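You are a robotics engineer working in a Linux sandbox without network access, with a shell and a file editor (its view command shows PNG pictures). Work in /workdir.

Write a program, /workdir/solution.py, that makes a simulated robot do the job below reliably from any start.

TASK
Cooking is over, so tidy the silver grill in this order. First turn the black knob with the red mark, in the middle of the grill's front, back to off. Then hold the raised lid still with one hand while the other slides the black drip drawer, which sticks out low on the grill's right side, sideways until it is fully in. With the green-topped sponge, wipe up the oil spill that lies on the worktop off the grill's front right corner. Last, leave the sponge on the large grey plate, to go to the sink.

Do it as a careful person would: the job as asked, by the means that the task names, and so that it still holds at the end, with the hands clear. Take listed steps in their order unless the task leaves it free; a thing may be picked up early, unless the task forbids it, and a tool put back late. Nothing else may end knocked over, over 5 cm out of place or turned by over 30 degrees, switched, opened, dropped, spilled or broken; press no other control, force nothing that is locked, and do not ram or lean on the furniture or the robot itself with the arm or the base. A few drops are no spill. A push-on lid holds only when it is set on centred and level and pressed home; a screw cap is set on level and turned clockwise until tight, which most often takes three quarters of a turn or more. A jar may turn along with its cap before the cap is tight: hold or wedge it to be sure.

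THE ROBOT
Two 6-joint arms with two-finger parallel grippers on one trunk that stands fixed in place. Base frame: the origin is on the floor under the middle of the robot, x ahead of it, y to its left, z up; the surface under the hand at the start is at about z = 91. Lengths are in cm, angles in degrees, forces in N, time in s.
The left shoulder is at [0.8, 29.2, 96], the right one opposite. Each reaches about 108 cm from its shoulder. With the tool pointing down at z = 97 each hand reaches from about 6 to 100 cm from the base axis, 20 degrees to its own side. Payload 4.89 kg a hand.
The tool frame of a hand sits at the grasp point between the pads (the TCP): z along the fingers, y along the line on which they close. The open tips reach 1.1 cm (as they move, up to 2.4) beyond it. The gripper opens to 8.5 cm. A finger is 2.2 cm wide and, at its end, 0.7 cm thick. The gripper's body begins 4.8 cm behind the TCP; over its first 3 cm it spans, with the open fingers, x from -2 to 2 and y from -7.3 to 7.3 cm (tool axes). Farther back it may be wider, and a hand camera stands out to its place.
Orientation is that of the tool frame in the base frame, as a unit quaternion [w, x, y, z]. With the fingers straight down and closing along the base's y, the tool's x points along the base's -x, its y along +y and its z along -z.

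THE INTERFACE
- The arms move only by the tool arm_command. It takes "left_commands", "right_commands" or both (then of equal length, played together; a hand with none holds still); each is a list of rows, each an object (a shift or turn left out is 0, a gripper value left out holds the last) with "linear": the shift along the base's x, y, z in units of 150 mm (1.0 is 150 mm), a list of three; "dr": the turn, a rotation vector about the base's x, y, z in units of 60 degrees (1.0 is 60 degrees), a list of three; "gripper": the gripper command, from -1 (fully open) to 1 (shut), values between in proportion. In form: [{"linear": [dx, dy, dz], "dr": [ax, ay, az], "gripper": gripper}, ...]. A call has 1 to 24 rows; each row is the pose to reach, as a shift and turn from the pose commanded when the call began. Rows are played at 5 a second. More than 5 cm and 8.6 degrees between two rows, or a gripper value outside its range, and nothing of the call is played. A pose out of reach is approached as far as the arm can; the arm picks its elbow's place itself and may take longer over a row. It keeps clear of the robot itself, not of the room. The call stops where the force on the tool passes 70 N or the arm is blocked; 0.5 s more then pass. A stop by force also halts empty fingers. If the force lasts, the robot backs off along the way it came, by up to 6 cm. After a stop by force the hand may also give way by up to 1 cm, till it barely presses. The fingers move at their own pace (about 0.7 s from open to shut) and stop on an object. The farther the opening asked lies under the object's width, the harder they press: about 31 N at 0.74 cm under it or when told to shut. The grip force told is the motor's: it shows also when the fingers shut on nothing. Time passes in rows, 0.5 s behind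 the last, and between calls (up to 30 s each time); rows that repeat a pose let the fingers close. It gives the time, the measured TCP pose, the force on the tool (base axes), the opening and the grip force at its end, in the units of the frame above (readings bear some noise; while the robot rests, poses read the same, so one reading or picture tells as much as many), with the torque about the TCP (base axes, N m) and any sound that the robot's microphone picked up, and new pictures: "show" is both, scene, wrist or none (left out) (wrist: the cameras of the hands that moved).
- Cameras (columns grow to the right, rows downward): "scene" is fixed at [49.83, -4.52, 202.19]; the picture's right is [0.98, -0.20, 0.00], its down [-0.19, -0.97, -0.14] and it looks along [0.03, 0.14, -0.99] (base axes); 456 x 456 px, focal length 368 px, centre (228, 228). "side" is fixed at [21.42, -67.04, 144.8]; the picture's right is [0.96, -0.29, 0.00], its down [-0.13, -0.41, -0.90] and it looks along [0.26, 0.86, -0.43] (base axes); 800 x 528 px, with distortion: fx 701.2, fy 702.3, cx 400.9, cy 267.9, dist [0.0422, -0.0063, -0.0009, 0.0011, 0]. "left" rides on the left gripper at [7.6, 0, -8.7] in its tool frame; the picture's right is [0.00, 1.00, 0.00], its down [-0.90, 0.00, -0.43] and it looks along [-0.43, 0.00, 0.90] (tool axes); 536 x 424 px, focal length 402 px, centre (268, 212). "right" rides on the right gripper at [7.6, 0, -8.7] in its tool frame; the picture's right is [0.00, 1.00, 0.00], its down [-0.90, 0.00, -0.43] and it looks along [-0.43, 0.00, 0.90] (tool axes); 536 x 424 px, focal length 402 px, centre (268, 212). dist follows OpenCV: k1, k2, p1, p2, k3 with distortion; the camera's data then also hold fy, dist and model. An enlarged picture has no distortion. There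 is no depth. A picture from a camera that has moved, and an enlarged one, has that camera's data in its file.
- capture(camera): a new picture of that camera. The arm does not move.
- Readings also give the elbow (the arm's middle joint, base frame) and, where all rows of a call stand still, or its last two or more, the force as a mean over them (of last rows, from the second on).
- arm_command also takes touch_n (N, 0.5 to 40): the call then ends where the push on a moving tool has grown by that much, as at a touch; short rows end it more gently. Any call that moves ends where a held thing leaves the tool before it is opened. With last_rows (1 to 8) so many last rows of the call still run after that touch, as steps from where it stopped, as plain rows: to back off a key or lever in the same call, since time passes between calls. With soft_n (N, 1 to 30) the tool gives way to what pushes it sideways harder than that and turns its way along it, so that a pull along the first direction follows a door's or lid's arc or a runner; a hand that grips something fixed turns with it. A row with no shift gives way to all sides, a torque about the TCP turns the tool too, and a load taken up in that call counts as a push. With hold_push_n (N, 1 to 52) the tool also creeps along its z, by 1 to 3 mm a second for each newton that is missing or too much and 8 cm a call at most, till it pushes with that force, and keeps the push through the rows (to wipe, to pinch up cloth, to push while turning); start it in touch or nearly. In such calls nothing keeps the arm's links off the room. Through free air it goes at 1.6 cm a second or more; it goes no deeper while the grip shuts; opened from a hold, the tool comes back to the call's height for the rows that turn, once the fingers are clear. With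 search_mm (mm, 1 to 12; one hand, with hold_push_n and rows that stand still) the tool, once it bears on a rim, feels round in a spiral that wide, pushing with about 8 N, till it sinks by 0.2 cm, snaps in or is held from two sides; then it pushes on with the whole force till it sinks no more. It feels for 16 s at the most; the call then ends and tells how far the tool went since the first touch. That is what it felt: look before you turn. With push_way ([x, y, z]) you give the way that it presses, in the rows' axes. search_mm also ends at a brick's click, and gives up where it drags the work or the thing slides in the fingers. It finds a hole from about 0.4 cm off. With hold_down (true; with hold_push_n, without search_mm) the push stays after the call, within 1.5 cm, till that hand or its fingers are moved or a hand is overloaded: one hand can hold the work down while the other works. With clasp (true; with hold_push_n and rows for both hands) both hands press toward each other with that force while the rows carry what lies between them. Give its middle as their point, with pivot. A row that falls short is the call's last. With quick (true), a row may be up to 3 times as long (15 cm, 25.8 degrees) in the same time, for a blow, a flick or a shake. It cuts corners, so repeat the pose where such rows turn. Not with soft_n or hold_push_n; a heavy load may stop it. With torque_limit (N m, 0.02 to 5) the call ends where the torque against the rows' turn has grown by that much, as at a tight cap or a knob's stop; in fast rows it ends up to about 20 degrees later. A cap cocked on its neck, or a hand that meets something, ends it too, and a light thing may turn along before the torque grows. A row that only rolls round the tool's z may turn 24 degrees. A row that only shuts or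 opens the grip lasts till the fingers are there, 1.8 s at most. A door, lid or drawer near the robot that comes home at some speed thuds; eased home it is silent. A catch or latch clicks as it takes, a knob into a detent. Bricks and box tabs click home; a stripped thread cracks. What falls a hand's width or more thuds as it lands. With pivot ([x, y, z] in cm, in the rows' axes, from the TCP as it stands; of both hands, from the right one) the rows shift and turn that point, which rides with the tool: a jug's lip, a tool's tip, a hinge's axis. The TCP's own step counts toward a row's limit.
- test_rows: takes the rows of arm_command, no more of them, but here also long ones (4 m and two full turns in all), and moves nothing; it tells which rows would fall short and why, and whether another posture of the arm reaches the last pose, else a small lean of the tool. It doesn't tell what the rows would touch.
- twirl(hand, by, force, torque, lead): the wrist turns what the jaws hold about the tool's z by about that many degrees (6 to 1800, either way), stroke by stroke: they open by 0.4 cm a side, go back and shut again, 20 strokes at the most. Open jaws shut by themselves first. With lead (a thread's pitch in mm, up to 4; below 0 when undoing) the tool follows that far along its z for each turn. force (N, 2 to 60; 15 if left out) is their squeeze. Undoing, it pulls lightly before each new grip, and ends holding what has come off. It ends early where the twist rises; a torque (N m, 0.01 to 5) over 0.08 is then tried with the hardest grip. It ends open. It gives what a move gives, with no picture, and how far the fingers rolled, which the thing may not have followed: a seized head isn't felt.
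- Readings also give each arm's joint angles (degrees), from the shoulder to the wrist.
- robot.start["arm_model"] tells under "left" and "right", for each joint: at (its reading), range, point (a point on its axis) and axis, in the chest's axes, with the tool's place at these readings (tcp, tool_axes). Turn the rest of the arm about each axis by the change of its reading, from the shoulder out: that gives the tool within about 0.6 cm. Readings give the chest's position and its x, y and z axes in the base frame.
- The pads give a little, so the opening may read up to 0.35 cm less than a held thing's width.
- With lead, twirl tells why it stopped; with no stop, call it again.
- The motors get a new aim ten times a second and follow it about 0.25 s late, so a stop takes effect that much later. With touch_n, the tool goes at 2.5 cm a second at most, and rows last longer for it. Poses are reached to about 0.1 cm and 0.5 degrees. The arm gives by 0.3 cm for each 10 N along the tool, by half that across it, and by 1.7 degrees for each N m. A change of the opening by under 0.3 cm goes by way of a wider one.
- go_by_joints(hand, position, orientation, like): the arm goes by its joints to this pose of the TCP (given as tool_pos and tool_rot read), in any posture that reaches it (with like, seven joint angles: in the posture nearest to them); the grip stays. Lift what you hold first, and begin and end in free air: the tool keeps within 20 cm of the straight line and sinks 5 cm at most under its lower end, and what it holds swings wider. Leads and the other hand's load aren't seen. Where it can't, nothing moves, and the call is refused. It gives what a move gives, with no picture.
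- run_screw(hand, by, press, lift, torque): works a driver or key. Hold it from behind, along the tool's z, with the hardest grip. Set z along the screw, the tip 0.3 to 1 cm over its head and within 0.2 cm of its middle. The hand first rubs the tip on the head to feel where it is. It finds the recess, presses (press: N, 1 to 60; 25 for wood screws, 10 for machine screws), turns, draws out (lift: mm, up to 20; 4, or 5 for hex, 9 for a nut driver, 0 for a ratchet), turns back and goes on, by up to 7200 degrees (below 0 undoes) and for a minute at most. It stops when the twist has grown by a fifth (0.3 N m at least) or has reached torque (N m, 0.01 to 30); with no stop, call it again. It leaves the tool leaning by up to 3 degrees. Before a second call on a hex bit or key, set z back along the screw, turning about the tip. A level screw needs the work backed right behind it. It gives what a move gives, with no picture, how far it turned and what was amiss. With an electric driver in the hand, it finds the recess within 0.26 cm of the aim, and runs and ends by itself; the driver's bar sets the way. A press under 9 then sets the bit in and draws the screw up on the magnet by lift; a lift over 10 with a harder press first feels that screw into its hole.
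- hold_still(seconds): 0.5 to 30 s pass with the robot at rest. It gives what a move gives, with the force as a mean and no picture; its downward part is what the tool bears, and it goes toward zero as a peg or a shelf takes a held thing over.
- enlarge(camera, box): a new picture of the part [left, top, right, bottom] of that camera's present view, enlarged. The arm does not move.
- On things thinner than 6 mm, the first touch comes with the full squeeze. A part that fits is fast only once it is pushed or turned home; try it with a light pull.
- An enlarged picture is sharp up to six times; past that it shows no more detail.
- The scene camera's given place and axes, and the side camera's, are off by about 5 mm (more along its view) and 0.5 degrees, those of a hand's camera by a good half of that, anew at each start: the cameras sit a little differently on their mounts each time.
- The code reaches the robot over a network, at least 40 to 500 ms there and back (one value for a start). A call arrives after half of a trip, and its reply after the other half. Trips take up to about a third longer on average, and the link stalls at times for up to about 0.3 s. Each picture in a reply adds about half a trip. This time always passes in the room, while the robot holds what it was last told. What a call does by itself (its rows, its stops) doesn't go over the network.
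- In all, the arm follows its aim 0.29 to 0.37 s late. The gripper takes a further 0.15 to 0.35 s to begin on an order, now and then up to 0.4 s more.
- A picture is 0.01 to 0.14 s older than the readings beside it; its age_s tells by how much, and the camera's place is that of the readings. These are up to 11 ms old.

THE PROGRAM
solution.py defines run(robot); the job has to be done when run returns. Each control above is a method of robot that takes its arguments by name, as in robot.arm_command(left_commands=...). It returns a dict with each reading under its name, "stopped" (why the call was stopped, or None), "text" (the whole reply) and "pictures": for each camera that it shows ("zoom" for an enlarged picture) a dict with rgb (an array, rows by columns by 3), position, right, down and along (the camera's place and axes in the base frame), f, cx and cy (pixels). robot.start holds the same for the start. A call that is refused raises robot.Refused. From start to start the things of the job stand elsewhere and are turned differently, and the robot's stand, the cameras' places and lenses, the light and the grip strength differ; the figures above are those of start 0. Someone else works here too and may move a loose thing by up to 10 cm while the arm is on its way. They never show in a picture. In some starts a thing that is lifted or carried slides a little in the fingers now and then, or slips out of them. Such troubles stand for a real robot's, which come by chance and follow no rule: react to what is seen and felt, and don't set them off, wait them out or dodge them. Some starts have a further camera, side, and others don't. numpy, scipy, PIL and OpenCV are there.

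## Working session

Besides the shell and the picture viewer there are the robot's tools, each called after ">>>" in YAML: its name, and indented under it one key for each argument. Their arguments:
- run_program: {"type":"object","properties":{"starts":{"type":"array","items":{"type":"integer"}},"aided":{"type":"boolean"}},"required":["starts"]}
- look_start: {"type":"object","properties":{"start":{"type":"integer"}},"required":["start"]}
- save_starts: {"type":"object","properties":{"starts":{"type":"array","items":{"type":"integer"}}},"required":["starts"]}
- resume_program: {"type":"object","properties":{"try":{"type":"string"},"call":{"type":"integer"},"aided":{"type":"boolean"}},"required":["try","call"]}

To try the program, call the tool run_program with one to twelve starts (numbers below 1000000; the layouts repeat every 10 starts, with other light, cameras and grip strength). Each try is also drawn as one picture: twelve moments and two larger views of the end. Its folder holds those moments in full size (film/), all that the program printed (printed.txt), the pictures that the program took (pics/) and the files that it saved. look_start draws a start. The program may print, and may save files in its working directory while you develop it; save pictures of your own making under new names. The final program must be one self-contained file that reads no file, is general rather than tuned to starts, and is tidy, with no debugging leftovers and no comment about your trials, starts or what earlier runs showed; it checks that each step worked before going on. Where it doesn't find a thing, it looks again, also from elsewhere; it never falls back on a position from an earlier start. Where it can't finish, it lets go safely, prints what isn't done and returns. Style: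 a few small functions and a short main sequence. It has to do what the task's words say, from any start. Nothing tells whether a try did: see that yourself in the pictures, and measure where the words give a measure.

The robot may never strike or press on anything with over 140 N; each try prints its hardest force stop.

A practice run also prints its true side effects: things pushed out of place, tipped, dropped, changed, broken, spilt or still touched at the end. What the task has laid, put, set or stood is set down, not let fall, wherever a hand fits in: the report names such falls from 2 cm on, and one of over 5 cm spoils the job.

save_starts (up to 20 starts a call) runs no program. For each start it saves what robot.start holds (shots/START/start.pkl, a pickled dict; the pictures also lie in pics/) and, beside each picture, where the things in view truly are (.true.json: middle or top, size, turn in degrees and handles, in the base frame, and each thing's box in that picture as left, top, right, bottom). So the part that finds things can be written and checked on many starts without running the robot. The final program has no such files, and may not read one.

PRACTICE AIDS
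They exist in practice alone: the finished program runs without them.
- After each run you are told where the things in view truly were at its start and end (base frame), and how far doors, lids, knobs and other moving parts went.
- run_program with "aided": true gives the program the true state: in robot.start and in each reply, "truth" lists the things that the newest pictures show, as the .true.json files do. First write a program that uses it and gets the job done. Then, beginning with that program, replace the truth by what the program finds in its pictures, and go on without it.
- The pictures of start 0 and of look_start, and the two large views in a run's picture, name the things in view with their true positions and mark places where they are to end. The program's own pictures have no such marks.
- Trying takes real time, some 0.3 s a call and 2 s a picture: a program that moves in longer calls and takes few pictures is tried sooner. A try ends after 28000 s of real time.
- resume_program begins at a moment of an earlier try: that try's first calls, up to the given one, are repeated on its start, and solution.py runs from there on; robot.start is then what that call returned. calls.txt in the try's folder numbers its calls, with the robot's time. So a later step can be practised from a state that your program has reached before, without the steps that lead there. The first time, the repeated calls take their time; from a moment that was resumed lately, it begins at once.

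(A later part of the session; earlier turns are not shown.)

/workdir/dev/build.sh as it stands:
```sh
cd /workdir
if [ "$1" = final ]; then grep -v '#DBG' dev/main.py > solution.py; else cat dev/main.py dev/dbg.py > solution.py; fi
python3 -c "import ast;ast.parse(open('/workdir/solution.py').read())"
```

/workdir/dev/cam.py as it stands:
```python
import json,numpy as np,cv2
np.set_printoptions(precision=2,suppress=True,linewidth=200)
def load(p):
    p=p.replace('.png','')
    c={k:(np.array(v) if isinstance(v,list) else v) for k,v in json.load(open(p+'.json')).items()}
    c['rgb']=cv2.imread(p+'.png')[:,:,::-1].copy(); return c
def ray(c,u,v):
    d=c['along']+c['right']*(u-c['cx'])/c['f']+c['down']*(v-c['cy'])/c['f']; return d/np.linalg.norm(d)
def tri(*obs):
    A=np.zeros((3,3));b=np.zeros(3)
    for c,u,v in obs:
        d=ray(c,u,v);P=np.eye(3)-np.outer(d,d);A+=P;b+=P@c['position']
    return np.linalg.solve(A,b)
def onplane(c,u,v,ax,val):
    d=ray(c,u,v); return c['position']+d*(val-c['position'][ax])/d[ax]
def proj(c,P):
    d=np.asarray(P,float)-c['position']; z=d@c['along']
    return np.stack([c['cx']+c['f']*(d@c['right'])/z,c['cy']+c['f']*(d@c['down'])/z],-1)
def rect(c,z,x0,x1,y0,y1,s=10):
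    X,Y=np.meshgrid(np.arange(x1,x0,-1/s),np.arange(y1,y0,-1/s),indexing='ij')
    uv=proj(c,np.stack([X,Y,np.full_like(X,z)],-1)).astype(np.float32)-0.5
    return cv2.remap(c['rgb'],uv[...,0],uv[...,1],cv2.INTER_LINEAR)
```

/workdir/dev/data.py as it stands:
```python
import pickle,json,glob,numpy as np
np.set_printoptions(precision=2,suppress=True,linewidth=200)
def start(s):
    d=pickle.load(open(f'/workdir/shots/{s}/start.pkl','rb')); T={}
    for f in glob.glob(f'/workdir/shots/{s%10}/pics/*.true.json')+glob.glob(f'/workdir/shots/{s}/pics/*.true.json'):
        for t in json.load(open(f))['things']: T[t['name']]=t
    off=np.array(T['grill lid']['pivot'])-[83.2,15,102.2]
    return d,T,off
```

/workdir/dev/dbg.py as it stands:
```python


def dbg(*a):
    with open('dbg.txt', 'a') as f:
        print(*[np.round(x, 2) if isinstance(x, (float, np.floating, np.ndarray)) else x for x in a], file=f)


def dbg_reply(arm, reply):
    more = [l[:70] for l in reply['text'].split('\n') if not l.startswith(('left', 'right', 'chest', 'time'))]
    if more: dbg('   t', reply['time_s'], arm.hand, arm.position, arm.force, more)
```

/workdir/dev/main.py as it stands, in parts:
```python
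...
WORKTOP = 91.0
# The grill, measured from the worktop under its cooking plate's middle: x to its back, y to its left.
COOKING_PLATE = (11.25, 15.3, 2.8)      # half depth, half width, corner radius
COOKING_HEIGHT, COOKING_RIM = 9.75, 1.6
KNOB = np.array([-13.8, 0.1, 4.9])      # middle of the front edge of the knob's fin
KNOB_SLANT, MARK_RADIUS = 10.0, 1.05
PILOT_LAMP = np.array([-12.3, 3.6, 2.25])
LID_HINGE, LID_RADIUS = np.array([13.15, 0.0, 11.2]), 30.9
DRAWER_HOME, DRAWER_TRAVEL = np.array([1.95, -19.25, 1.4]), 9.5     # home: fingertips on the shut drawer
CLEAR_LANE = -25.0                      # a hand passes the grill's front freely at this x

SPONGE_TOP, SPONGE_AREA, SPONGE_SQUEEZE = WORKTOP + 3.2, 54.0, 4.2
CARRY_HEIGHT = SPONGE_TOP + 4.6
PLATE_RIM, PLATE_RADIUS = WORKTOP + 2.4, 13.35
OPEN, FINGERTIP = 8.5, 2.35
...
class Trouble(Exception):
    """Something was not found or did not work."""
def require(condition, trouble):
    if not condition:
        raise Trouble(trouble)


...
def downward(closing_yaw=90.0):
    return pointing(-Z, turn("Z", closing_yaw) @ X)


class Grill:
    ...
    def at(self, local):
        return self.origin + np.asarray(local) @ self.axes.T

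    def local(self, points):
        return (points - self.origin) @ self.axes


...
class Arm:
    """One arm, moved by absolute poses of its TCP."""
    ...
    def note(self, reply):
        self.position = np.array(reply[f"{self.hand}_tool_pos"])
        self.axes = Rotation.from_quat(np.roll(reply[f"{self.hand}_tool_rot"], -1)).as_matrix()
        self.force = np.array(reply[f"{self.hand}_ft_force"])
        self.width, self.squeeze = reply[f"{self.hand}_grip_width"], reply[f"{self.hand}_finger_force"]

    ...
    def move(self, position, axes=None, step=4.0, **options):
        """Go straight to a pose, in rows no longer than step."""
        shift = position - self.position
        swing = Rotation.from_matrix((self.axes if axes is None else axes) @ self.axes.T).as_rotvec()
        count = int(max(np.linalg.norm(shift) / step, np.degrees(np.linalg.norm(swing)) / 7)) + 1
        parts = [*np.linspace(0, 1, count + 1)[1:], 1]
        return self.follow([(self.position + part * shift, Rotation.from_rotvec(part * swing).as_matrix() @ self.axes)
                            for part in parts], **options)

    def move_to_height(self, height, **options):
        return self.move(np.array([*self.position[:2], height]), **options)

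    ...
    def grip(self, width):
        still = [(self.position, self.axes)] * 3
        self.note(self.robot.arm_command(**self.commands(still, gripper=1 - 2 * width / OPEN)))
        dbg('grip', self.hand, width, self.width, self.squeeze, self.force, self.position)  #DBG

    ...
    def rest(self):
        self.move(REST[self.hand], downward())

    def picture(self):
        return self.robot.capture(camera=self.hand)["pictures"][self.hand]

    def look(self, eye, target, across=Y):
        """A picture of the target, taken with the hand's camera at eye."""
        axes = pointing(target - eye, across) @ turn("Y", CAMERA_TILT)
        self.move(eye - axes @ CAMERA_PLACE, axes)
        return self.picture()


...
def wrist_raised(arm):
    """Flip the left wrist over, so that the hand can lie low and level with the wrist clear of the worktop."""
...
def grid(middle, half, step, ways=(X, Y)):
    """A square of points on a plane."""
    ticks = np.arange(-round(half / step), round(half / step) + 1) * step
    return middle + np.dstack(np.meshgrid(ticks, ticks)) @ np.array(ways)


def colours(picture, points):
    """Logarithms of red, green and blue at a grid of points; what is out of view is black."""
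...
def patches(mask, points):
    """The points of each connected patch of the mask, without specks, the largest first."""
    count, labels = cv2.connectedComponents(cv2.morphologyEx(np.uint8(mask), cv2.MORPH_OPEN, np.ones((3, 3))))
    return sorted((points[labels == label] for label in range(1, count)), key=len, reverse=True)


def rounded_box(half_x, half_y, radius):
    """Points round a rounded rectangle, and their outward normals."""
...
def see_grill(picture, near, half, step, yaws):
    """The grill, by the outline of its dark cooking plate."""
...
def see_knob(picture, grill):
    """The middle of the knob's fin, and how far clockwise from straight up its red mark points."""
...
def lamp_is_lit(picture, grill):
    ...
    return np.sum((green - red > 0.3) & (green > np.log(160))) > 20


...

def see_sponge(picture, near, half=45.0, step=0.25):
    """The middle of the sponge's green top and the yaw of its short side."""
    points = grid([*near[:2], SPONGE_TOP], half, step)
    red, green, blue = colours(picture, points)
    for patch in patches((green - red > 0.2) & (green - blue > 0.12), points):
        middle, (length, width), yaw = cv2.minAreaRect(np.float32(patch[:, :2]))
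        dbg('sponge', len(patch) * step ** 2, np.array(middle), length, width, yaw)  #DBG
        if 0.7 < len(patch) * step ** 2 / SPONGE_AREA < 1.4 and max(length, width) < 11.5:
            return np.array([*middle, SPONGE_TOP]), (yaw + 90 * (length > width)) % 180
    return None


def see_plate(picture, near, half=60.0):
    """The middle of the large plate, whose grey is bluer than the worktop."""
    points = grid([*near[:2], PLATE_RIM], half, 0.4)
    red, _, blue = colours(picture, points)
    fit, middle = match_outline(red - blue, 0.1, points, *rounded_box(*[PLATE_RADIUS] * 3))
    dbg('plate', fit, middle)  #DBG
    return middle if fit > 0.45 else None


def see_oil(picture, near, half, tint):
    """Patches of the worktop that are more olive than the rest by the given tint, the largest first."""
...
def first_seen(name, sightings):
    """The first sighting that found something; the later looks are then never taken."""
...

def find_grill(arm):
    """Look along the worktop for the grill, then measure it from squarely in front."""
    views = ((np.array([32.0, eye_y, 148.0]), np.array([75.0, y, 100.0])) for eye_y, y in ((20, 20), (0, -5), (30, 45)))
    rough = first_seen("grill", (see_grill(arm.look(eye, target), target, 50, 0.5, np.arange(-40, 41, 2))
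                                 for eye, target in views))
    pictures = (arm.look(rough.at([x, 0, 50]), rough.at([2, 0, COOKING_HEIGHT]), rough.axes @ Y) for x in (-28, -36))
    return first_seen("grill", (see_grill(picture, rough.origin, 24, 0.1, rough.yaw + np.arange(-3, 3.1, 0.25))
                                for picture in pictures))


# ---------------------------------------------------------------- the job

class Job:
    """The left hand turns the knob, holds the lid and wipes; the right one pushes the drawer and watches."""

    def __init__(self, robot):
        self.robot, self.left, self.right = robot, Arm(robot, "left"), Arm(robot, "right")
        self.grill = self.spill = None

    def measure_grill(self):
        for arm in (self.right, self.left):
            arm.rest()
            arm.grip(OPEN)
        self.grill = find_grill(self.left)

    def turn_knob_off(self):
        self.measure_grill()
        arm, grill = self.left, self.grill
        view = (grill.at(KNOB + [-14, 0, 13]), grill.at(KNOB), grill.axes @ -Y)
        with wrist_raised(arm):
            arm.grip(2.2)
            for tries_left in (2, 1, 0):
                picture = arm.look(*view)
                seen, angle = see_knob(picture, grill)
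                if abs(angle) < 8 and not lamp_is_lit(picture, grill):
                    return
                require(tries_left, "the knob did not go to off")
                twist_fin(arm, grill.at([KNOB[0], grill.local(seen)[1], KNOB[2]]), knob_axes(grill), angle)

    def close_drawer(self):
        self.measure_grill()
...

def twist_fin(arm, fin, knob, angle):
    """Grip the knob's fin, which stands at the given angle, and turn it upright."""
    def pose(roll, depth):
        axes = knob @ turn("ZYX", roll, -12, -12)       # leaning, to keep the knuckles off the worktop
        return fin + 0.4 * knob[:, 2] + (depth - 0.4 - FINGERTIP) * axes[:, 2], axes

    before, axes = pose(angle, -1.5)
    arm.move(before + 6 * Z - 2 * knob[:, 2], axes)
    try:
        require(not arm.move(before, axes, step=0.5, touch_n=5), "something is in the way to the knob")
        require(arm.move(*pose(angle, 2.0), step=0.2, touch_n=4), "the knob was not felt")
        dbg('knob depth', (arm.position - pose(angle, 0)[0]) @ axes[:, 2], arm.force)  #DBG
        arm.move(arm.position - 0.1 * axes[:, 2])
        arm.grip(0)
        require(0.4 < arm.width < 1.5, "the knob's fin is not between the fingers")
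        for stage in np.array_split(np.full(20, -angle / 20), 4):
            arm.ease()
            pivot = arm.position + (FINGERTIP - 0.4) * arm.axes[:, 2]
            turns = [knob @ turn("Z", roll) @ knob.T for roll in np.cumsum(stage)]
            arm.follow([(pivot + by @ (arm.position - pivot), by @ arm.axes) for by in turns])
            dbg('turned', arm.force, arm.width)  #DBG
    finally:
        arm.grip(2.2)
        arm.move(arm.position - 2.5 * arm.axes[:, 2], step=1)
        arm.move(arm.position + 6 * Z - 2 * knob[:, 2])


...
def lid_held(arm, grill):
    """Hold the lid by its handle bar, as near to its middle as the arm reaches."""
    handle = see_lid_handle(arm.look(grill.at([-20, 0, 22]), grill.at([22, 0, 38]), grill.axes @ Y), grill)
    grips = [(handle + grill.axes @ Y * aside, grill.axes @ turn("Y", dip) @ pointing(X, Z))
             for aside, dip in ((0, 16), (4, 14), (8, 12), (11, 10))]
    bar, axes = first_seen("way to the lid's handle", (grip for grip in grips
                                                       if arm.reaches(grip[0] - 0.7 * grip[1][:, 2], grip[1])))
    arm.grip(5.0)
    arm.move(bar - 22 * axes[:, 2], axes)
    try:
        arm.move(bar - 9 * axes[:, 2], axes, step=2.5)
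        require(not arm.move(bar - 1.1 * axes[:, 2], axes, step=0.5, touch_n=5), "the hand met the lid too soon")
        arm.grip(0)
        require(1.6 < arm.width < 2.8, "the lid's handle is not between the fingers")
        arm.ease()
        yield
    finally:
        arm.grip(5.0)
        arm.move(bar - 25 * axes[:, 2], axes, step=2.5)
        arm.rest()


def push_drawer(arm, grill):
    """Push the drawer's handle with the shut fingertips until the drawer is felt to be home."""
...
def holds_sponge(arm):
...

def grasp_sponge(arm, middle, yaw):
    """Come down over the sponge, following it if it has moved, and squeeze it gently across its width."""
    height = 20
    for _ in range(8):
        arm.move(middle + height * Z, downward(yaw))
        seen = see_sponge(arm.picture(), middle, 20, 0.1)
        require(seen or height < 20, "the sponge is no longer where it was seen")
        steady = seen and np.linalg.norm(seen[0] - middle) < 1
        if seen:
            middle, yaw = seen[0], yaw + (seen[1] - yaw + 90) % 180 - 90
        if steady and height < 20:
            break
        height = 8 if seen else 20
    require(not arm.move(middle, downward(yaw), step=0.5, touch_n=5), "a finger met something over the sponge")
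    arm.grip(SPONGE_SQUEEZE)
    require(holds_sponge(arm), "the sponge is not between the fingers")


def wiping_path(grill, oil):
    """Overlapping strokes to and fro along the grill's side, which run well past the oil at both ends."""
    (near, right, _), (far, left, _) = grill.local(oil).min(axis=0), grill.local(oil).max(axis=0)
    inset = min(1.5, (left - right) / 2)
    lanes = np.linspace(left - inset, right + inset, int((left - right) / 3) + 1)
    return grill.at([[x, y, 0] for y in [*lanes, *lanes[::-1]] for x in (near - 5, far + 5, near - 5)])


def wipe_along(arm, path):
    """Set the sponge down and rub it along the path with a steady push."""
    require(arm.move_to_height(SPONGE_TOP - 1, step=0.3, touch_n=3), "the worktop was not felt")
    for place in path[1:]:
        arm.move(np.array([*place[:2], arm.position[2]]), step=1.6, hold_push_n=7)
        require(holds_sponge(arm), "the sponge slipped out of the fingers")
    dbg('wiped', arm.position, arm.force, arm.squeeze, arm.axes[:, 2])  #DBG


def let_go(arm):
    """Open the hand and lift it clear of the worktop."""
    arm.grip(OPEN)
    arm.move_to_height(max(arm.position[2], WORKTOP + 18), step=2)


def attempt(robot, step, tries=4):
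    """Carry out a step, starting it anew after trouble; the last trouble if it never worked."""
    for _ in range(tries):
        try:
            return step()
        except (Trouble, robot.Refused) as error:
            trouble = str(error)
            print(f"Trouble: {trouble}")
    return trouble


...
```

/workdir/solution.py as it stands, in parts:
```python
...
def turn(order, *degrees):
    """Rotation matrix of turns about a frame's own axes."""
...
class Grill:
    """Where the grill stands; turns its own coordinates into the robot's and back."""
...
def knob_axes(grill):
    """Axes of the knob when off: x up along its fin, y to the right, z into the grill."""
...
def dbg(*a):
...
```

View /workdir/pics/a.png

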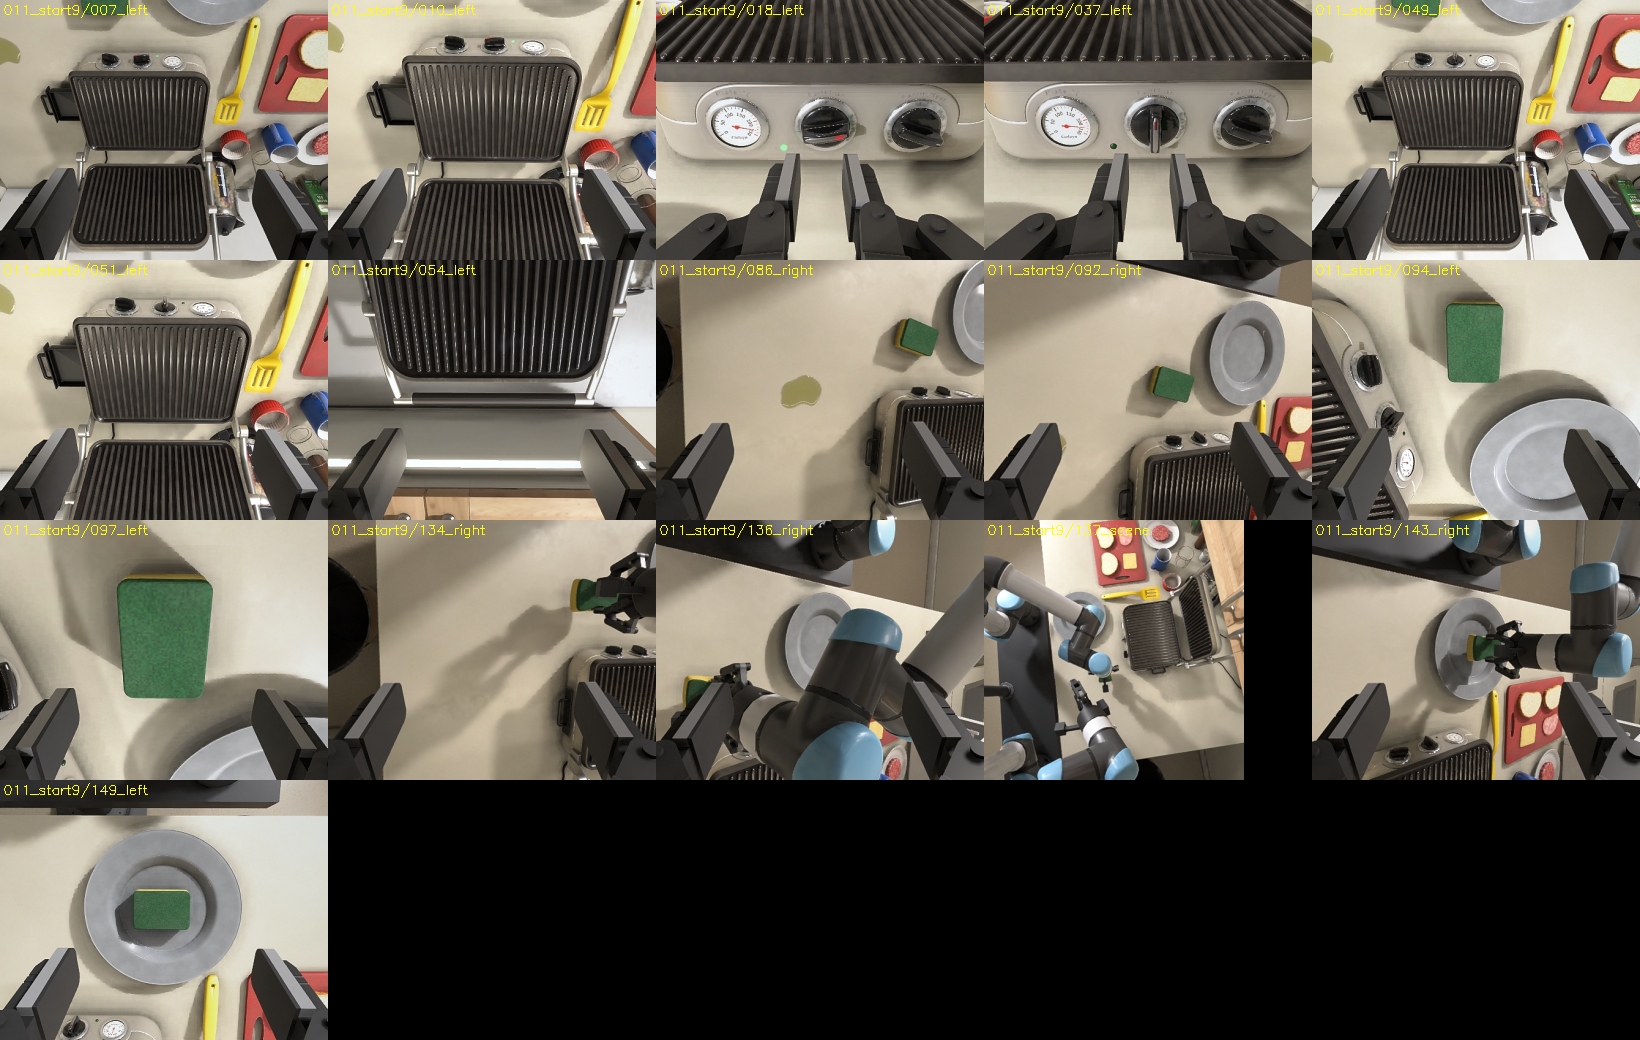

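```bash
cd /workdir
cat > /tmp/t.py <<'EOF'
import sys; sys.path.insert(0,'/workdir/dev'); sys.path.insert(0,'/workdir')
from cam import *
import solution as S
ims=[]
for f in ['runs/011_start9/pics/010_left','shots/0/pics/000_left','shots/4/pics/000_left']:
    c=load('/workdir/'+f); s=16
    im=rect(c,100.75,54,86,-3,33,s).copy()
    o,n=S.rounded_box(*S.COOKING_PLATE)
    for p in o[::4]+[70.05,15]:
        cv2.circle(im,(int((33-p[1])*s),int((86-p[0])*s)),1,(255,0,0),-1)
    ims.append(im)
cv2.imwrite('/workdir/pics/a.png',np.hstack(ims)[:,:,::-1])
from data import *
# mean edge positions over many starts
E=[]
for s in range(60):
    d,T,off=start(s); c=d['pictures']['left']
    def edge(p,n,t):
        k=np.arange(-2,2,0.02); pts=np.array(p)+off+k[:,None,None]*np.array(n)+np.linspace(-4,4,30)[None,:,None]*np.array(t)
        v=S.colours(c,pts).max(0); 
        if v.min()<2.31: return np.nan
        v=np.exp(v).mean(1); g=np.convolve(np.gradient(v),np.ones(7),'same'); return (np.array(p)+k[g.argmax()]*np.array(n))@np.abs(n)
    cam=c['position']-off
    E.append([edge([81.3,15,100.75],[1,0,0],[0,1,0]),edge([57.6,22,100.75],[-1,0,0],[0,1,0]),(58.8-cam[0])/(cam[2]-100.75),edge([66,30.3,100.75],[0,1,0],[1,0,0]),edge([63,-.3,100.75],[0,-1,0],[.3,0,0])])
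E=np.array(E); print(np.nanpercentile(E,[15,50,85],axis=0),np.isfinite(E).sum(0))
EOF
python3 /tmp/t.py
```

```text
[[81.16 56.94  0.73 30.28 -0.24]
 [81.85 57.27  0.79 30.54  0.5 ]
 [82.49 57.68  0.94 30.76  1.62]] [24 60 60 55 60]
```

View /workdir/pics/a.png

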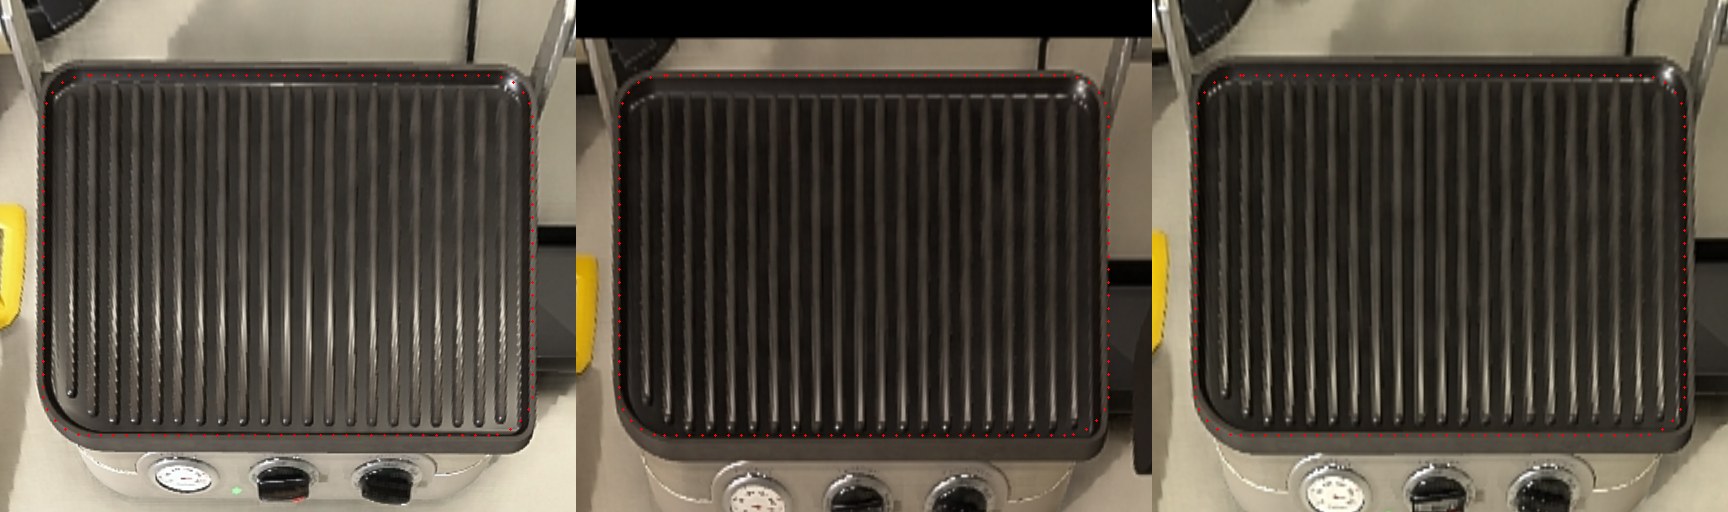

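```bash
cd /workdir; cat > /tmp/t.py <<'EOF'
import sys; sys.path.insert(0,'/workdir/dev'); sys.path.insert(0,'/workdir')
import solution as S, numpy as np, cv2
from data import *
knob=S.knob_axes(S.Grill([70.3,15],0)); fin=np.array([56.26,15.1,95.9])
P=[]
for x in (-1.4,1.4):
    for s in (-1,1):
        for a,b in [((6.6,-6.8),(4.6,-2.4)),((4.6,-2.4),(1.8,2.3)),((6.6,-6.8),(3.8,-8.6))]:
            for t in np.linspace(0,1,12): P.append([x,s*(a[0]+t*(b[0]-a[0])),a[1]+t*(b[1]-a[1])])
for y in (-1.8,1.8):
    for z in (-9,-12.5): P.append([-6,y,z])
P=np.array(P)
for be,ga in [(12,12),(8,12),(8,16),(12,16),(12,20)]:
    def pose(roll, depth):
        axes = knob @ S.turn("ZYX", roll, -be, -ga); return fin + 0.4 * knob[:, 2] + (depth - 0.4 - 2.35) * axes[:, 2], axes
    W=np.vstack([p+P@R.T for p,R in [pose(75,d) for d in np.linspace(-1.5,.8,6)]+[pose(r,.75) for r in range(75,-1,-3)]])
    low=W[W[:,2]<94.4]; print(be,ga,'minz',W[:,2].min().round(2),low.min(0),low.max(0),end=' ')
    for s in (0,8,9):
        d,T,off=start(s); c=(np.array(T['sponge']['corners'])-off)[:,:2].astype(np.float32)
        print(s,round(min(-cv2.pointPolygonTest(c,tuple(map(float,p[:2])),True) for p in low),2),end=' ')
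    low=W[W[:,2]<93.7]; print('plate',(np.linalg.norm(low[:,:2]-[37,31],axis=1).min(initial=99)-13.5).round(2))
EOF
python3 /tmp/t.py
```

```text
12 12 minz 93.27 [43.99 10.39 93.27] [56.76 19.34 94.4 ] 0 0.27 8 -1.83 9 -2.25 plate 6.32
8 12 minz 93.16 [41.67 10.85 93.16] [56.87 19.99 94.4 ] 0 0.05 8 -1.57 9 -1.68 plate 0.59
8 16 minz 93.24 [42.02 11.74 93.24] [56.98 20.83 94.4 ] 0 2.02 8 -0.39 9 0.28 plate 0.18
12 16 minz 93.68 [45.06 11.54 93.68] [56.87 20.05 94.4 ] 0 1.9 8 -0.13 9 0.18 plate 7.87
12 20 minz 93.76 [44.25 13.53 93.76] [56.99 20.75 94.4 ] 0 4.35 8 1.56 9 1.54 plate 85.5
```

```bash
cd /workdir; python3 - <<'EOF'
s=open('dev/main.py').read()
def rep(a,b,n=1):
    global s
    assert s.count(a)==n,(a,s.count(a)); s=s.replace(a,b)
def between(a,b,new):
    global s
    i=s.index(a); j=s.index(b,i); s=s[:i]+new+s[j:]
rep("(11.25, 15.3, 2.8) ","(11.7, 15.55, 2.5) ")
rep("np.array([-13.8, 0.1, 4.9]) ","np.array([-14.05, 0.1, 4.9])")
rep("[-12.3, 3.6, 2.25]","[-12.55, 3.6, 2.25]")
rep("[13.15, 0.0, 11.2]","[12.9, 0.0, 11.2]")
rep("[1.95, -19.25, 1.4]), 9.5 ","[1.7, -19.25, 1.4]), 9.5  ")
rep("SPONGE_TOP, SPONGE_AREA, SPONGE_SQUEEZE = WORKTOP + 3.2, 54.0, 4.2","SPONGE_SIZE, SPONGE_TOP, SPONGE_SQUEEZE = (9.5, 6.4), WORKTOP + 3.2, 4.2")
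rep("roll, -12, -12)","roll, -12, -14)")
rep("grill.at([-20, 0, 22]), grill.at([22, 0, 38])","grill.at([-20, 0, 30]), grill.at([22, 0, 38])")
between("def see_sponge","def see_plate",'''def see_sponge(picture, near, half=45.0, step=0.25):
    """The middle of the sponge's green top, the yaw of its short side, and how much it seems enlarged."""
    points = grid([*near[:2], SPONGE_TOP], half, step)
    red, green, blue = colours(picture, points)
    for patch in patches((green - red > 0.2) & (green - blue > 0.12), points):
        middle, size, yaw = cv2.minAreaRect(np.float32(patch[:, :2]))
        dbg('sponge', len(patch) * step ** 2, np.array(middle), np.array(size), yaw)  #DBG
        if len(patch) * step ** 2 > 0.6 * np.prod(SPONGE_SIZE) and max(size) < 1.3 * max(SPONGE_SIZE):
            return np.array([*middle, SPONGE_TOP]), (yaw + 90 * (size[0] > size[1])) % 180, sum(size) / sum(SPONGE_SIZE)
    return None


''')
between("def find_grill","def twist_fin",'''def find_grill(arm):
    """Look along the worktop for the grill, then measure it from squarely in front."""
    views = ((np.array([32.0, eye_y, 148.0]), np.array([75.0, y, 100.0])) for eye_y, y in ((20, 20), (0, -5), (30, 45)))
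    rough = first_seen("grill", (see_grill(arm.look(eye, target), target, 50, 0.5, np.arange(-40, 41, 2))
                                 for eye, target in views))
    pictures = (arm.look(rough.at([x, 0, 50]), rough.at([2, 0, COOKING_HEIGHT]), rough.axes @ Y) for x in (-28, -36))
    return first_seen("grill", (see_grill(picture, rough.origin, 24, 0.1, rough.yaw + np.arange(-3, 3.1, 0.25))
                                for picture in pictures))


def views_of(arm, target):
    """Pictures of a place on the worktop: from the right hand at several spots, and from the scene camera."""
    for forward, y, height in ((-8, -32, 140), (6, -28, 146), (-16, -34, 150)):
        yield arm.look(np.array([np.clip(target[0] + forward, 38, 55), y, height]), target)
        yield arm.robot.capture(camera="scene")["pictures"]["scene"]


def find_sponge(arm, grill):
    near = grill.at([CLEAR_LANE, -5, 0])
    return first_seen("sponge", (see_sponge(view, near) for view in views_of(arm, near)))


def find_plate(arm, grill):
    near = grill.at([CLEAR_LANE - 8, 15, 0])
    return first_seen("plate", (see_plate(view, near) for view in views_of(arm, near)))


def find_spill(arm, grill):
    near = grill.at([-COOKING_PLATE[0] - 2, -COOKING_PLATE[1] - 15, 0])
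    return first_seen("oil spill", (patch for view in views_of(arm, near)
                                    for patch in see_oil(view, near, 22, 0.2) if len(patch) > 150))


# ---------------------------------------------------------------- the job

class Job:
    """The left hand turns the knob, holds the lid and wipes; the right one pushes the drawer and watches."""

    def __init__(self, robot):
        self.left, self.right = Arm(robot, "left"), Arm(robot, "right")
        self.grill = self.spill = self.plate = None

    def measure_grill(self):
        put_down(self.left)
        self.right.rest()
        self.grill = find_grill(self.left)

    def clear_way_to_knob(self):
        """Move the sponge aside if it lies where the hand has to work."""
        sponge = find_sponge(self.right, self.grill)
        x, y, _ = self.grill.local(sponge[0])
        if x > KNOB[0] - 18 and abs(y - KNOB[1]) < 10:
            oil, plate = find_spill(self.right, self.grill), find_plate(self.right, self.grill)
            spots = self.grill.at([[CLEAR_LANE - back, -aside, 0] for aside in (15, 22, 30) for back in (3, 10)])
            spot = first_seen("free spot for the sponge", (
                spot for spot in spots
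                if np.linalg.norm(oil - spot, axis=1).min() > 10 and np.linalg.norm(plate - spot) > PLATE_RADIUS + 8))
            grasp_sponge(self.left, *sponge[:2])
            carry_sponge(self.left, self.grill, spot)
            put_down(self.left)

    def turn_knob_off(self):
        self.measure_grill()
        self.clear_way_to_knob()
        self.right.rest()
        with wrist_raised(self.left):
            set_knob_upright(self.left, self.grill)

    def close_drawer(self):
        self.measure_grill()
        with lid_held(self.left, self.grill):
            push_drawer(self.right, self.grill)

    def pick_sponge(self):
        """Have the sponge in the left hand; find where it has to go while that hand is out of the way."""
        if not holds_sponge(self.left):
            put_down(self.left)
            self.left.rest()
            if self.spill is None:
                self.spill = find_spill(self.right, self.grill)
            self.plate = find_plate(self.right, self.grill)
            sponge = find_sponge(self.right, self.grill)
            self.right.rest()
            grasp_sponge(self.left, *sponge[:2])

    def wipe_spill(self):
        self.pick_sponge()
        middle, oil = self.spill.mean(axis=0), self.spill
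        for _ in range(4):
            self.right.rest()
            wipe(self.left, self.grill, oil)
            carry_sponge(self.left, self.grill, self.grill.at([CLEAR_LANE, self.grill.local(middle)[1] + 20, 0]))
            left_over = see_oil(next(views_of(self.right, middle)), middle, 12, 0.1)
            if not left_over:
                return
            oil = np.vstack(left_over)
        raise Trouble("some oil is left")

    def put_sponge_on_plate(self):
        self.pick_sponge()
        for _ in range(4):
            carry_sponge(self.left, self.grill, self.plate)
            self.plate = find_plate(self.right, self.grill)
            if np.linalg.norm((self.plate - self.left.position)[:2]) < 1.5:
                break
        put_down(self.left)
        self.left.rest()
        sponge, plate = find_sponge(self.right, self.grill)[0], find_plate(self.right, self.grill)
        require(np.linalg.norm((sponge - plate)[:2]) < 4, "the sponge does not lie in the plate")


def set_knob_upright(arm, grill):
    """Turn the knob until its red mark is seen to point up and the pilot lamp is out."""
    arm.grip(2.2)
    for tries_left in (2, 1, 0):
        picture = arm.look(grill.at(KNOB + [-14, 0, 13]), grill.at(KNOB), grill.axes @ -Y)
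        seen, angle = see_knob(picture, grill)
        if not lamp_is_lit(picture, grill) and abs(angle) < 8:
            return
        require(tries_left, "the knob did not go to off")
        twist_fin(arm, grill.at([KNOB[0], grill.local(seen)[1], KNOB[2]]), knob_axes(grill), angle)


''')
between("def grasp_sponge","def attempt",'''def grasp_sponge(arm, middle, yaw):
    """Come down over the sponge, following it if it has moved, and squeeze it gently across its width."""
    height = 20
    for _ in range(8):
        arm.move(middle + height * Z, downward(yaw))
        picture = arm.picture()
        seen = see_sponge(picture, middle, 20, 0.1)
        require(seen or height < 20, "the sponge is no longer where it was seen")
        if seen:
            top = picture["position"] + (seen[0] - picture["position"]) / max(1, seen[2] - 0.02)
            steady = np.linalg.norm(top - middle) < 1
            middle, yaw = top, yaw + (seen[1] - yaw + 90) % 180 - 90
            if steady and height < 20:
                break
        height = 8 if seen else 20
    require(not arm.move(middle, downward(yaw), step=0.5, touch_n=5), "a finger met something over the sponge")
    arm.grip(SPONGE_SQUEEZE)
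    require(holds_sponge(arm), "the sponge is not between the fingers")


def carry_sponge(arm, grill, target, axes=None):
    """Carry the sponge low over the worktop, passing in front of the grill."""
    ends = grill.local(np.array([arm.position, target]))
    ends[:, 0] = np.minimum(ends[:, 0], CLEAR_LANE)
    for place, turned in zip([arm.position, *grill.at(ends), target], (None, None, axes, axes)):
        arm.move(np.array([*place[:2], CARRY_HEIGHT]), turned, step=2.5)
        require(holds_sponge(arm), "the sponge slipped out of the fingers")


def wiping_path(grill, oil):
    """Overlapping strokes to and fro along the grill's side, which run well past the oil at both ends."""
    (near, right, _), (far, left, _) = grill.local(oil).min(axis=0), grill.local(oil).max(axis=0)
    inset = min(1.5, (left - right) / 2)
    lanes = np.linspace(left - inset, right + inset, int((left - right) / 3) + 1)
    return grill.at([[x, y, 0] for y in [*lanes, *lanes[::-1]] for x in (near - 5, far + 5, near - 5)])


def wipe(arm, grill, oil):
    """Bring the sponge down beside the oil and rub it over the oil, broadside on, with a steady push."""
    path = wiping_path(grill, oil)
    carry_sponge(arm, grill, path[0], downward(grill.yaw + 180 * (arm.axes[0, 1] < 0)))
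    require(arm.move_to_height(SPONGE_TOP - 1, step=0.3, touch_n=3), "the worktop was not felt")
    for place in path[1:]:
        arm.move(np.array([*place[:2], arm.position[2]]), step=1.6, hold_push_n=7)
        require(holds_sponge(arm), "the sponge slipped out of the fingers")
    dbg('wiped', arm.position, arm.force, arm.squeeze, arm.axes[:, 2])  #DBG


def put_down(arm):
    """Lower the sponge, if it is held, until it rests; then open the hand and lift it clear."""
    if holds_sponge(arm):
        arm.move_to_height(SPONGE_TOP, step=0.3, touch_n=3)
    arm.grip(OPEN)
    arm.move_to_height(max(arm.position[2], WORKTOP + 18), step=2)


''')
rep("def attempt(robot, step, tries=4)","def attempt(robot, step, tries=5)")
rep("""        count = int(max(np.linalg.norm(shift) / step, np.degrees(np.linalg.norm(swing)) / 7)) + 1
""","""        count = int(max(np.linalg.norm(shift) / step, np.degrees(np.linalg.norm(swing)) / 7)) + 1
""")
rep("""            print(f"Trouble: {trouble}")
""","""            print(f"Trouble: {trouble}")
            dbg('TROUBLE', trouble)  #DBG
""")
open('dev/main.py','w').write(s)
EOF
cat > dev/dbg.py <<'EOF'


_seen = {}


def dbg(*a):
    with open('dbg.txt', 'a') as f:
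        print(*[np.round(x, 2) if isinstance(x, (float, np.floating, np.ndarray)) else x for x in a], file=f)


def dbg_reply(arm, reply):
    more = [l[:90] for l in reply['text'].split('\n') if not l.startswith(('left', 'right', 'chest', 'time'))]
    more = ['touch' if 'changed by as much' in l else l for l in more]
    if more: dbg('   t', reply['time_s'], arm.hand, arm.position, arm.force, more)
    with open('trace.txt', 'a') as f:
        print(reply['time_s'], arm.hand, arm.position, arm.force, arm.width, arm.squeeze, reply[arm.hand + '_joint angles'],
              [(t['name'][:6], t['centre'], t.get('top_z')) for t in reply.get('truth') or [] if t['name'] in ('sponge', 'dinner plate')], file=f)
EOF
sh dev/build.sh
```

```text
(no output)
```

>>> run_program:
  starts: [5,8,6,3]
  aided: true

```text
start 5: the program ran to its end; ended at 244 s after 122 calls; force stops 0; side effects: none; picture: runs/012_start5/film.png
truly, at the start (base frame, cm): function dial middle [72.2, 30.1, 95.7], turned to 80.5 degrees (shut 0.0, open 80.0); grill lid middle [105.1, 30.0, 120.4], turned to 90.0 degrees (shut 0.0, open 90.0); drip drawer middle [87.0, 9.8, 92.9], slid to 9.0 (shut 0.0, open 9.5); sponge middle [53.5, 18.9, 92.6]; dinner plate middle [47.3, 48.1, 92.2], turned -171.0 degrees
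truly, at the end (base frame, cm): function dial middle [72.2, 30.1, 95.7], turned to 0.1 degrees (shut 0.0, open 80.0); grill lid middle [105.1, 30.0, 120.4], turned to 90.0 degrees (shut 0.0, open 90.0); drip drawer middle [87.0, 18.8, 92.9], slid to 0.0 (shut 0.0, open 9.5); sponge middle [47.6, 48.6, 93.2]; dinner plate middle [47.3, 48.1, 92.2], turned -171.0 degrees
truly, parts that move: function dial turns from 0 (shut) to 80 (open) degrees: 80.5 at the start, 0.1 to 80.5 on the way, 0.1 at the end; grill lid turns from 0 (shut) to 90 (open) degrees: 90 at the start, 90 to 90 on the way, 90 at the end; drip drawer slides from 0 (shut) to 95 (open) mm: 90 at the start, -0 to 90 on the way, 0 at the end; heat dial turns from 0 (shut) to 216 (open) degrees: 216 at the start, 216 to 216 on the way, 216 at the end; upper grill plate turns from 0 (shut) to 21 (open) degrees: 3.7 at the start, 1.2 to 3.7 on the way, 1.2 at the end; top right drawer unit drawer slides from 0 (shut) to 475 (open) mm: 0 at the start, 0 to 0 on the way, 0 at the end; middle cabinet drawer slides from 0 (shut) to 475 (open) mm: 0 at the start, 0 to 0 on the way, 0 at the end; second right drawer unit drawer slides from 0 (shut) to 475 (open) mm: 0 at the start, 0 to 0 on the way, 0 at the end
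The grill is tidy.

start 8: the program ran to its end; ended at 367 s after 169 calls; force stops 0; side effects: none; picture: runs/012_start8/film.png
truly, at the start (base frame, cm): function dial middle [62.2, 25.2, 95.7], turned to 80.5 degrees (shut 0.0, open 80.0); grill lid middle [95.1, 25.0, 120.4], turned to 90.0 degrees (shut 0.0, open 90.0); drip drawer middle [77.0, 4.8, 92.9], slid to 9.0 (shut 0.0, open 9.5); sponge middle [51.6, 18.0, 92.6]; dinner plate middle [37.2, 53.5, 92.2], turned -90.0 degrees
truly, at the end (base frame, cm): function dial middle [62.2, 25.2, 95.7], turned to -0.0 degrees (shut 0.0, open 80.0); grill lid middle [95.1, 25.0, 120.4], turned to 90.0 degrees (shut 0.0, open 90.0); drip drawer middle [77.0, 13.8, 92.9], slid to 0.0 (shut 0.0, open 9.5); sponge middle [36.8, 52.7, 93.2]; dinner plate middle [37.2, 53.5, 92.2], turned -90.0 degrees
truly, parts that move: function dial turns from 0 (shut) to 80 (open) degrees: 80.5 at the start, -1.7 to 80.5 on the way, -0 at the end; grill lid turns from 0 (shut) to 90 (open) degrees: 90 at the start, 90 to 90 on the way, 90 at the end; drip drawer slides from 0 (shut) to 95 (open) mm: 90 at the start, -0 to 90 on the way, 0 at the end; heat dial turns from 0 (shut) to 216 (open) degrees: 216 at the start, 216 to 216 on the way, 216 at the end; upper grill plate turns from 0 (shut) to 21 (open) degrees: 3.7 at the start, -1 to 3.7 on the way, -1 at the end; top right drawer unit drawer slides from 0 (shut) to 475 (open) mm: 0 at the start, 0 to 0 on the way, 0 at the end; kettle lid turns from 0 (shut) to 82 (open) degrees: -0 at the start, -0 to -0 on the way, -0 at the end; left wall cupboard door turns from 0 (shut) to 108 (open) degrees: 0 at the start, 0 to 0 on the way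, 0 at the end
Trouble: the drawer did not go fully in
The grill is tidy.

start 6: the program ran to its end; ended at 235 s after 122 calls; force stops 0; side effects: none; picture: runs/012_start6/film.png
truly, at the start (base frame, cm): function dial middle [57.2, 15.2, 95.7], turned to 80.5 degrees (shut 0.0, open 80.0); grill lid middle [90.1, 15.0, 120.4], turned to 90.0 degrees (shut 0.0, open 90.0); drip drawer middle [72.0, -5.2, 92.9], slid to 9.0 (shut 0.0, open 9.5); sponge middle [36.7, 1.8, 92.6]; dinner plate middle [32.2, 33.6, 92.2], turned -98.0 degrees
truly, at the end (base frame, cm): function dial middle [57.2, 15.2, 95.7], turned to -0.1 degrees (shut 0.0, open 80.0); grill lid middle [90.1, 15.0, 120.4], turned to 90.0 degrees (shut 0.0, open 90.0); drip drawer middle [72.0, 3.8, 92.9], slid to 0.0 (shut 0.0, open 9.5); sponge middle [31.7, 34.5, 93.2]; dinner plate middle [32.2, 33.6, 92.2], turned -98.0 degrees
truly, parts that move: function dial turns from 0 (shut) to 80 (open) degrees: 80.5 at the start, -0.6 to 80.5 on the way, -0.1 at the end; grill lid turns from 0 (shut) to 90 (open) degrees: 90 at the start, 89.8 to 90 on the way, 90 at the end; drip drawer slides from 0 (shut) to 95 (open) mm: 90 at the start, -0 to 90 on the way, 0 at the end; heat dial turns from 0 (shut) to 216 (open) degrees: 216 at the start, 216 to 216 on the way, 216 at the end; upper grill plate turns from 0 (shut) to 21 (open) degrees: 3.7 at the start, 1.2 to 3.7 on the way, 1.2 at the end; kettle switch turns from 0 (shut) to 14 (open) degrees: 0 at the start, 0 to 0 on the way, 0 at the end; kettle lid turns from 0 (shut) to 82 (open) degrees: -0 at the start, -0 to -0 on the way, -0 at the end; left wall cupboard door turns from 0 (shut) to 108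 (open) degrees: 0 at the start, 0 to 0 on the way, 0 at the end
The grill is tidy.

start 3: the program ran to its end; ended at 232 s after 124 calls; force stops 0; side effects: none; picture: runs/012_start3/film.png
truly, at the start (base frame, cm): function dial middle [62.2, 20.1, 95.7], turned to 80.5 degrees (shut 0.0, open 80.0); grill lid middle [95.1, 20.0, 120.4], turned to 90.0 degrees (shut 0.0, open 90.0); drip drawer middle [77.0, -0.2, 92.9], slid to 9.0 (shut 0.0, open 9.5); sponge middle [45.0, 5.7, 92.6]; dinner plate middle [38.9, 49.6, 92.2], turned -91.0 degrees
truly, at the end (base frame, cm): function dial middle [62.2, 20.1, 95.7], turned to -0.0 degrees (shut 0.0, open 80.0); grill lid middle [95.1, 20.0, 120.4], turned to 90.0 degrees (shut 0.0, open 90.0); drip drawer middle [77.0, 8.8, 92.9], slid to 0.0 (shut 0.0, open 9.5); sponge middle [38.9, 49.0, 93.2]; dinner plate middle [38.9, 49.6, 92.2], turned -91.0 degrees
truly, parts that move: function dial turns from 0 (shut) to 80 (open) degrees: 80.5 at the start, -0.1 to 80.5 on the way, -0 at the end; grill lid turns from 0 (shut) to 90 (open) degrees: 90 at the start, 89.9 to 90 on the way, 90 at the end; drip drawer slides from 0 (shut) to 95 (open) mm: 90 at the start, -0 to 90 on the way, 0 at the end; heat dial turns from 0 (shut) to 216 (open) degrees: 216 at the start, 216 to 216 on the way, 216 at the end; upper grill plate turns from 0 (shut) to 21 (open) degrees: 3.7 at the start, 1.2 to 3.7 on the way, 1.2 at the end; top right drawer unit drawer slides from 0 (shut) to 475 (open) mm: 0 at the start, 0 to 0 on the way, 0 at the end; middle cabinet drawer slides from 0 (shut) to 475 (open) mm: 0 at the start, 0 to 0 on the way, 0 at the end; second right drawer unit drawer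 slides from 0 (shut) to 475 (open) mm: 0 at the start, 0 to 0 on the way, 0 at the end
The grill is tidy.
```

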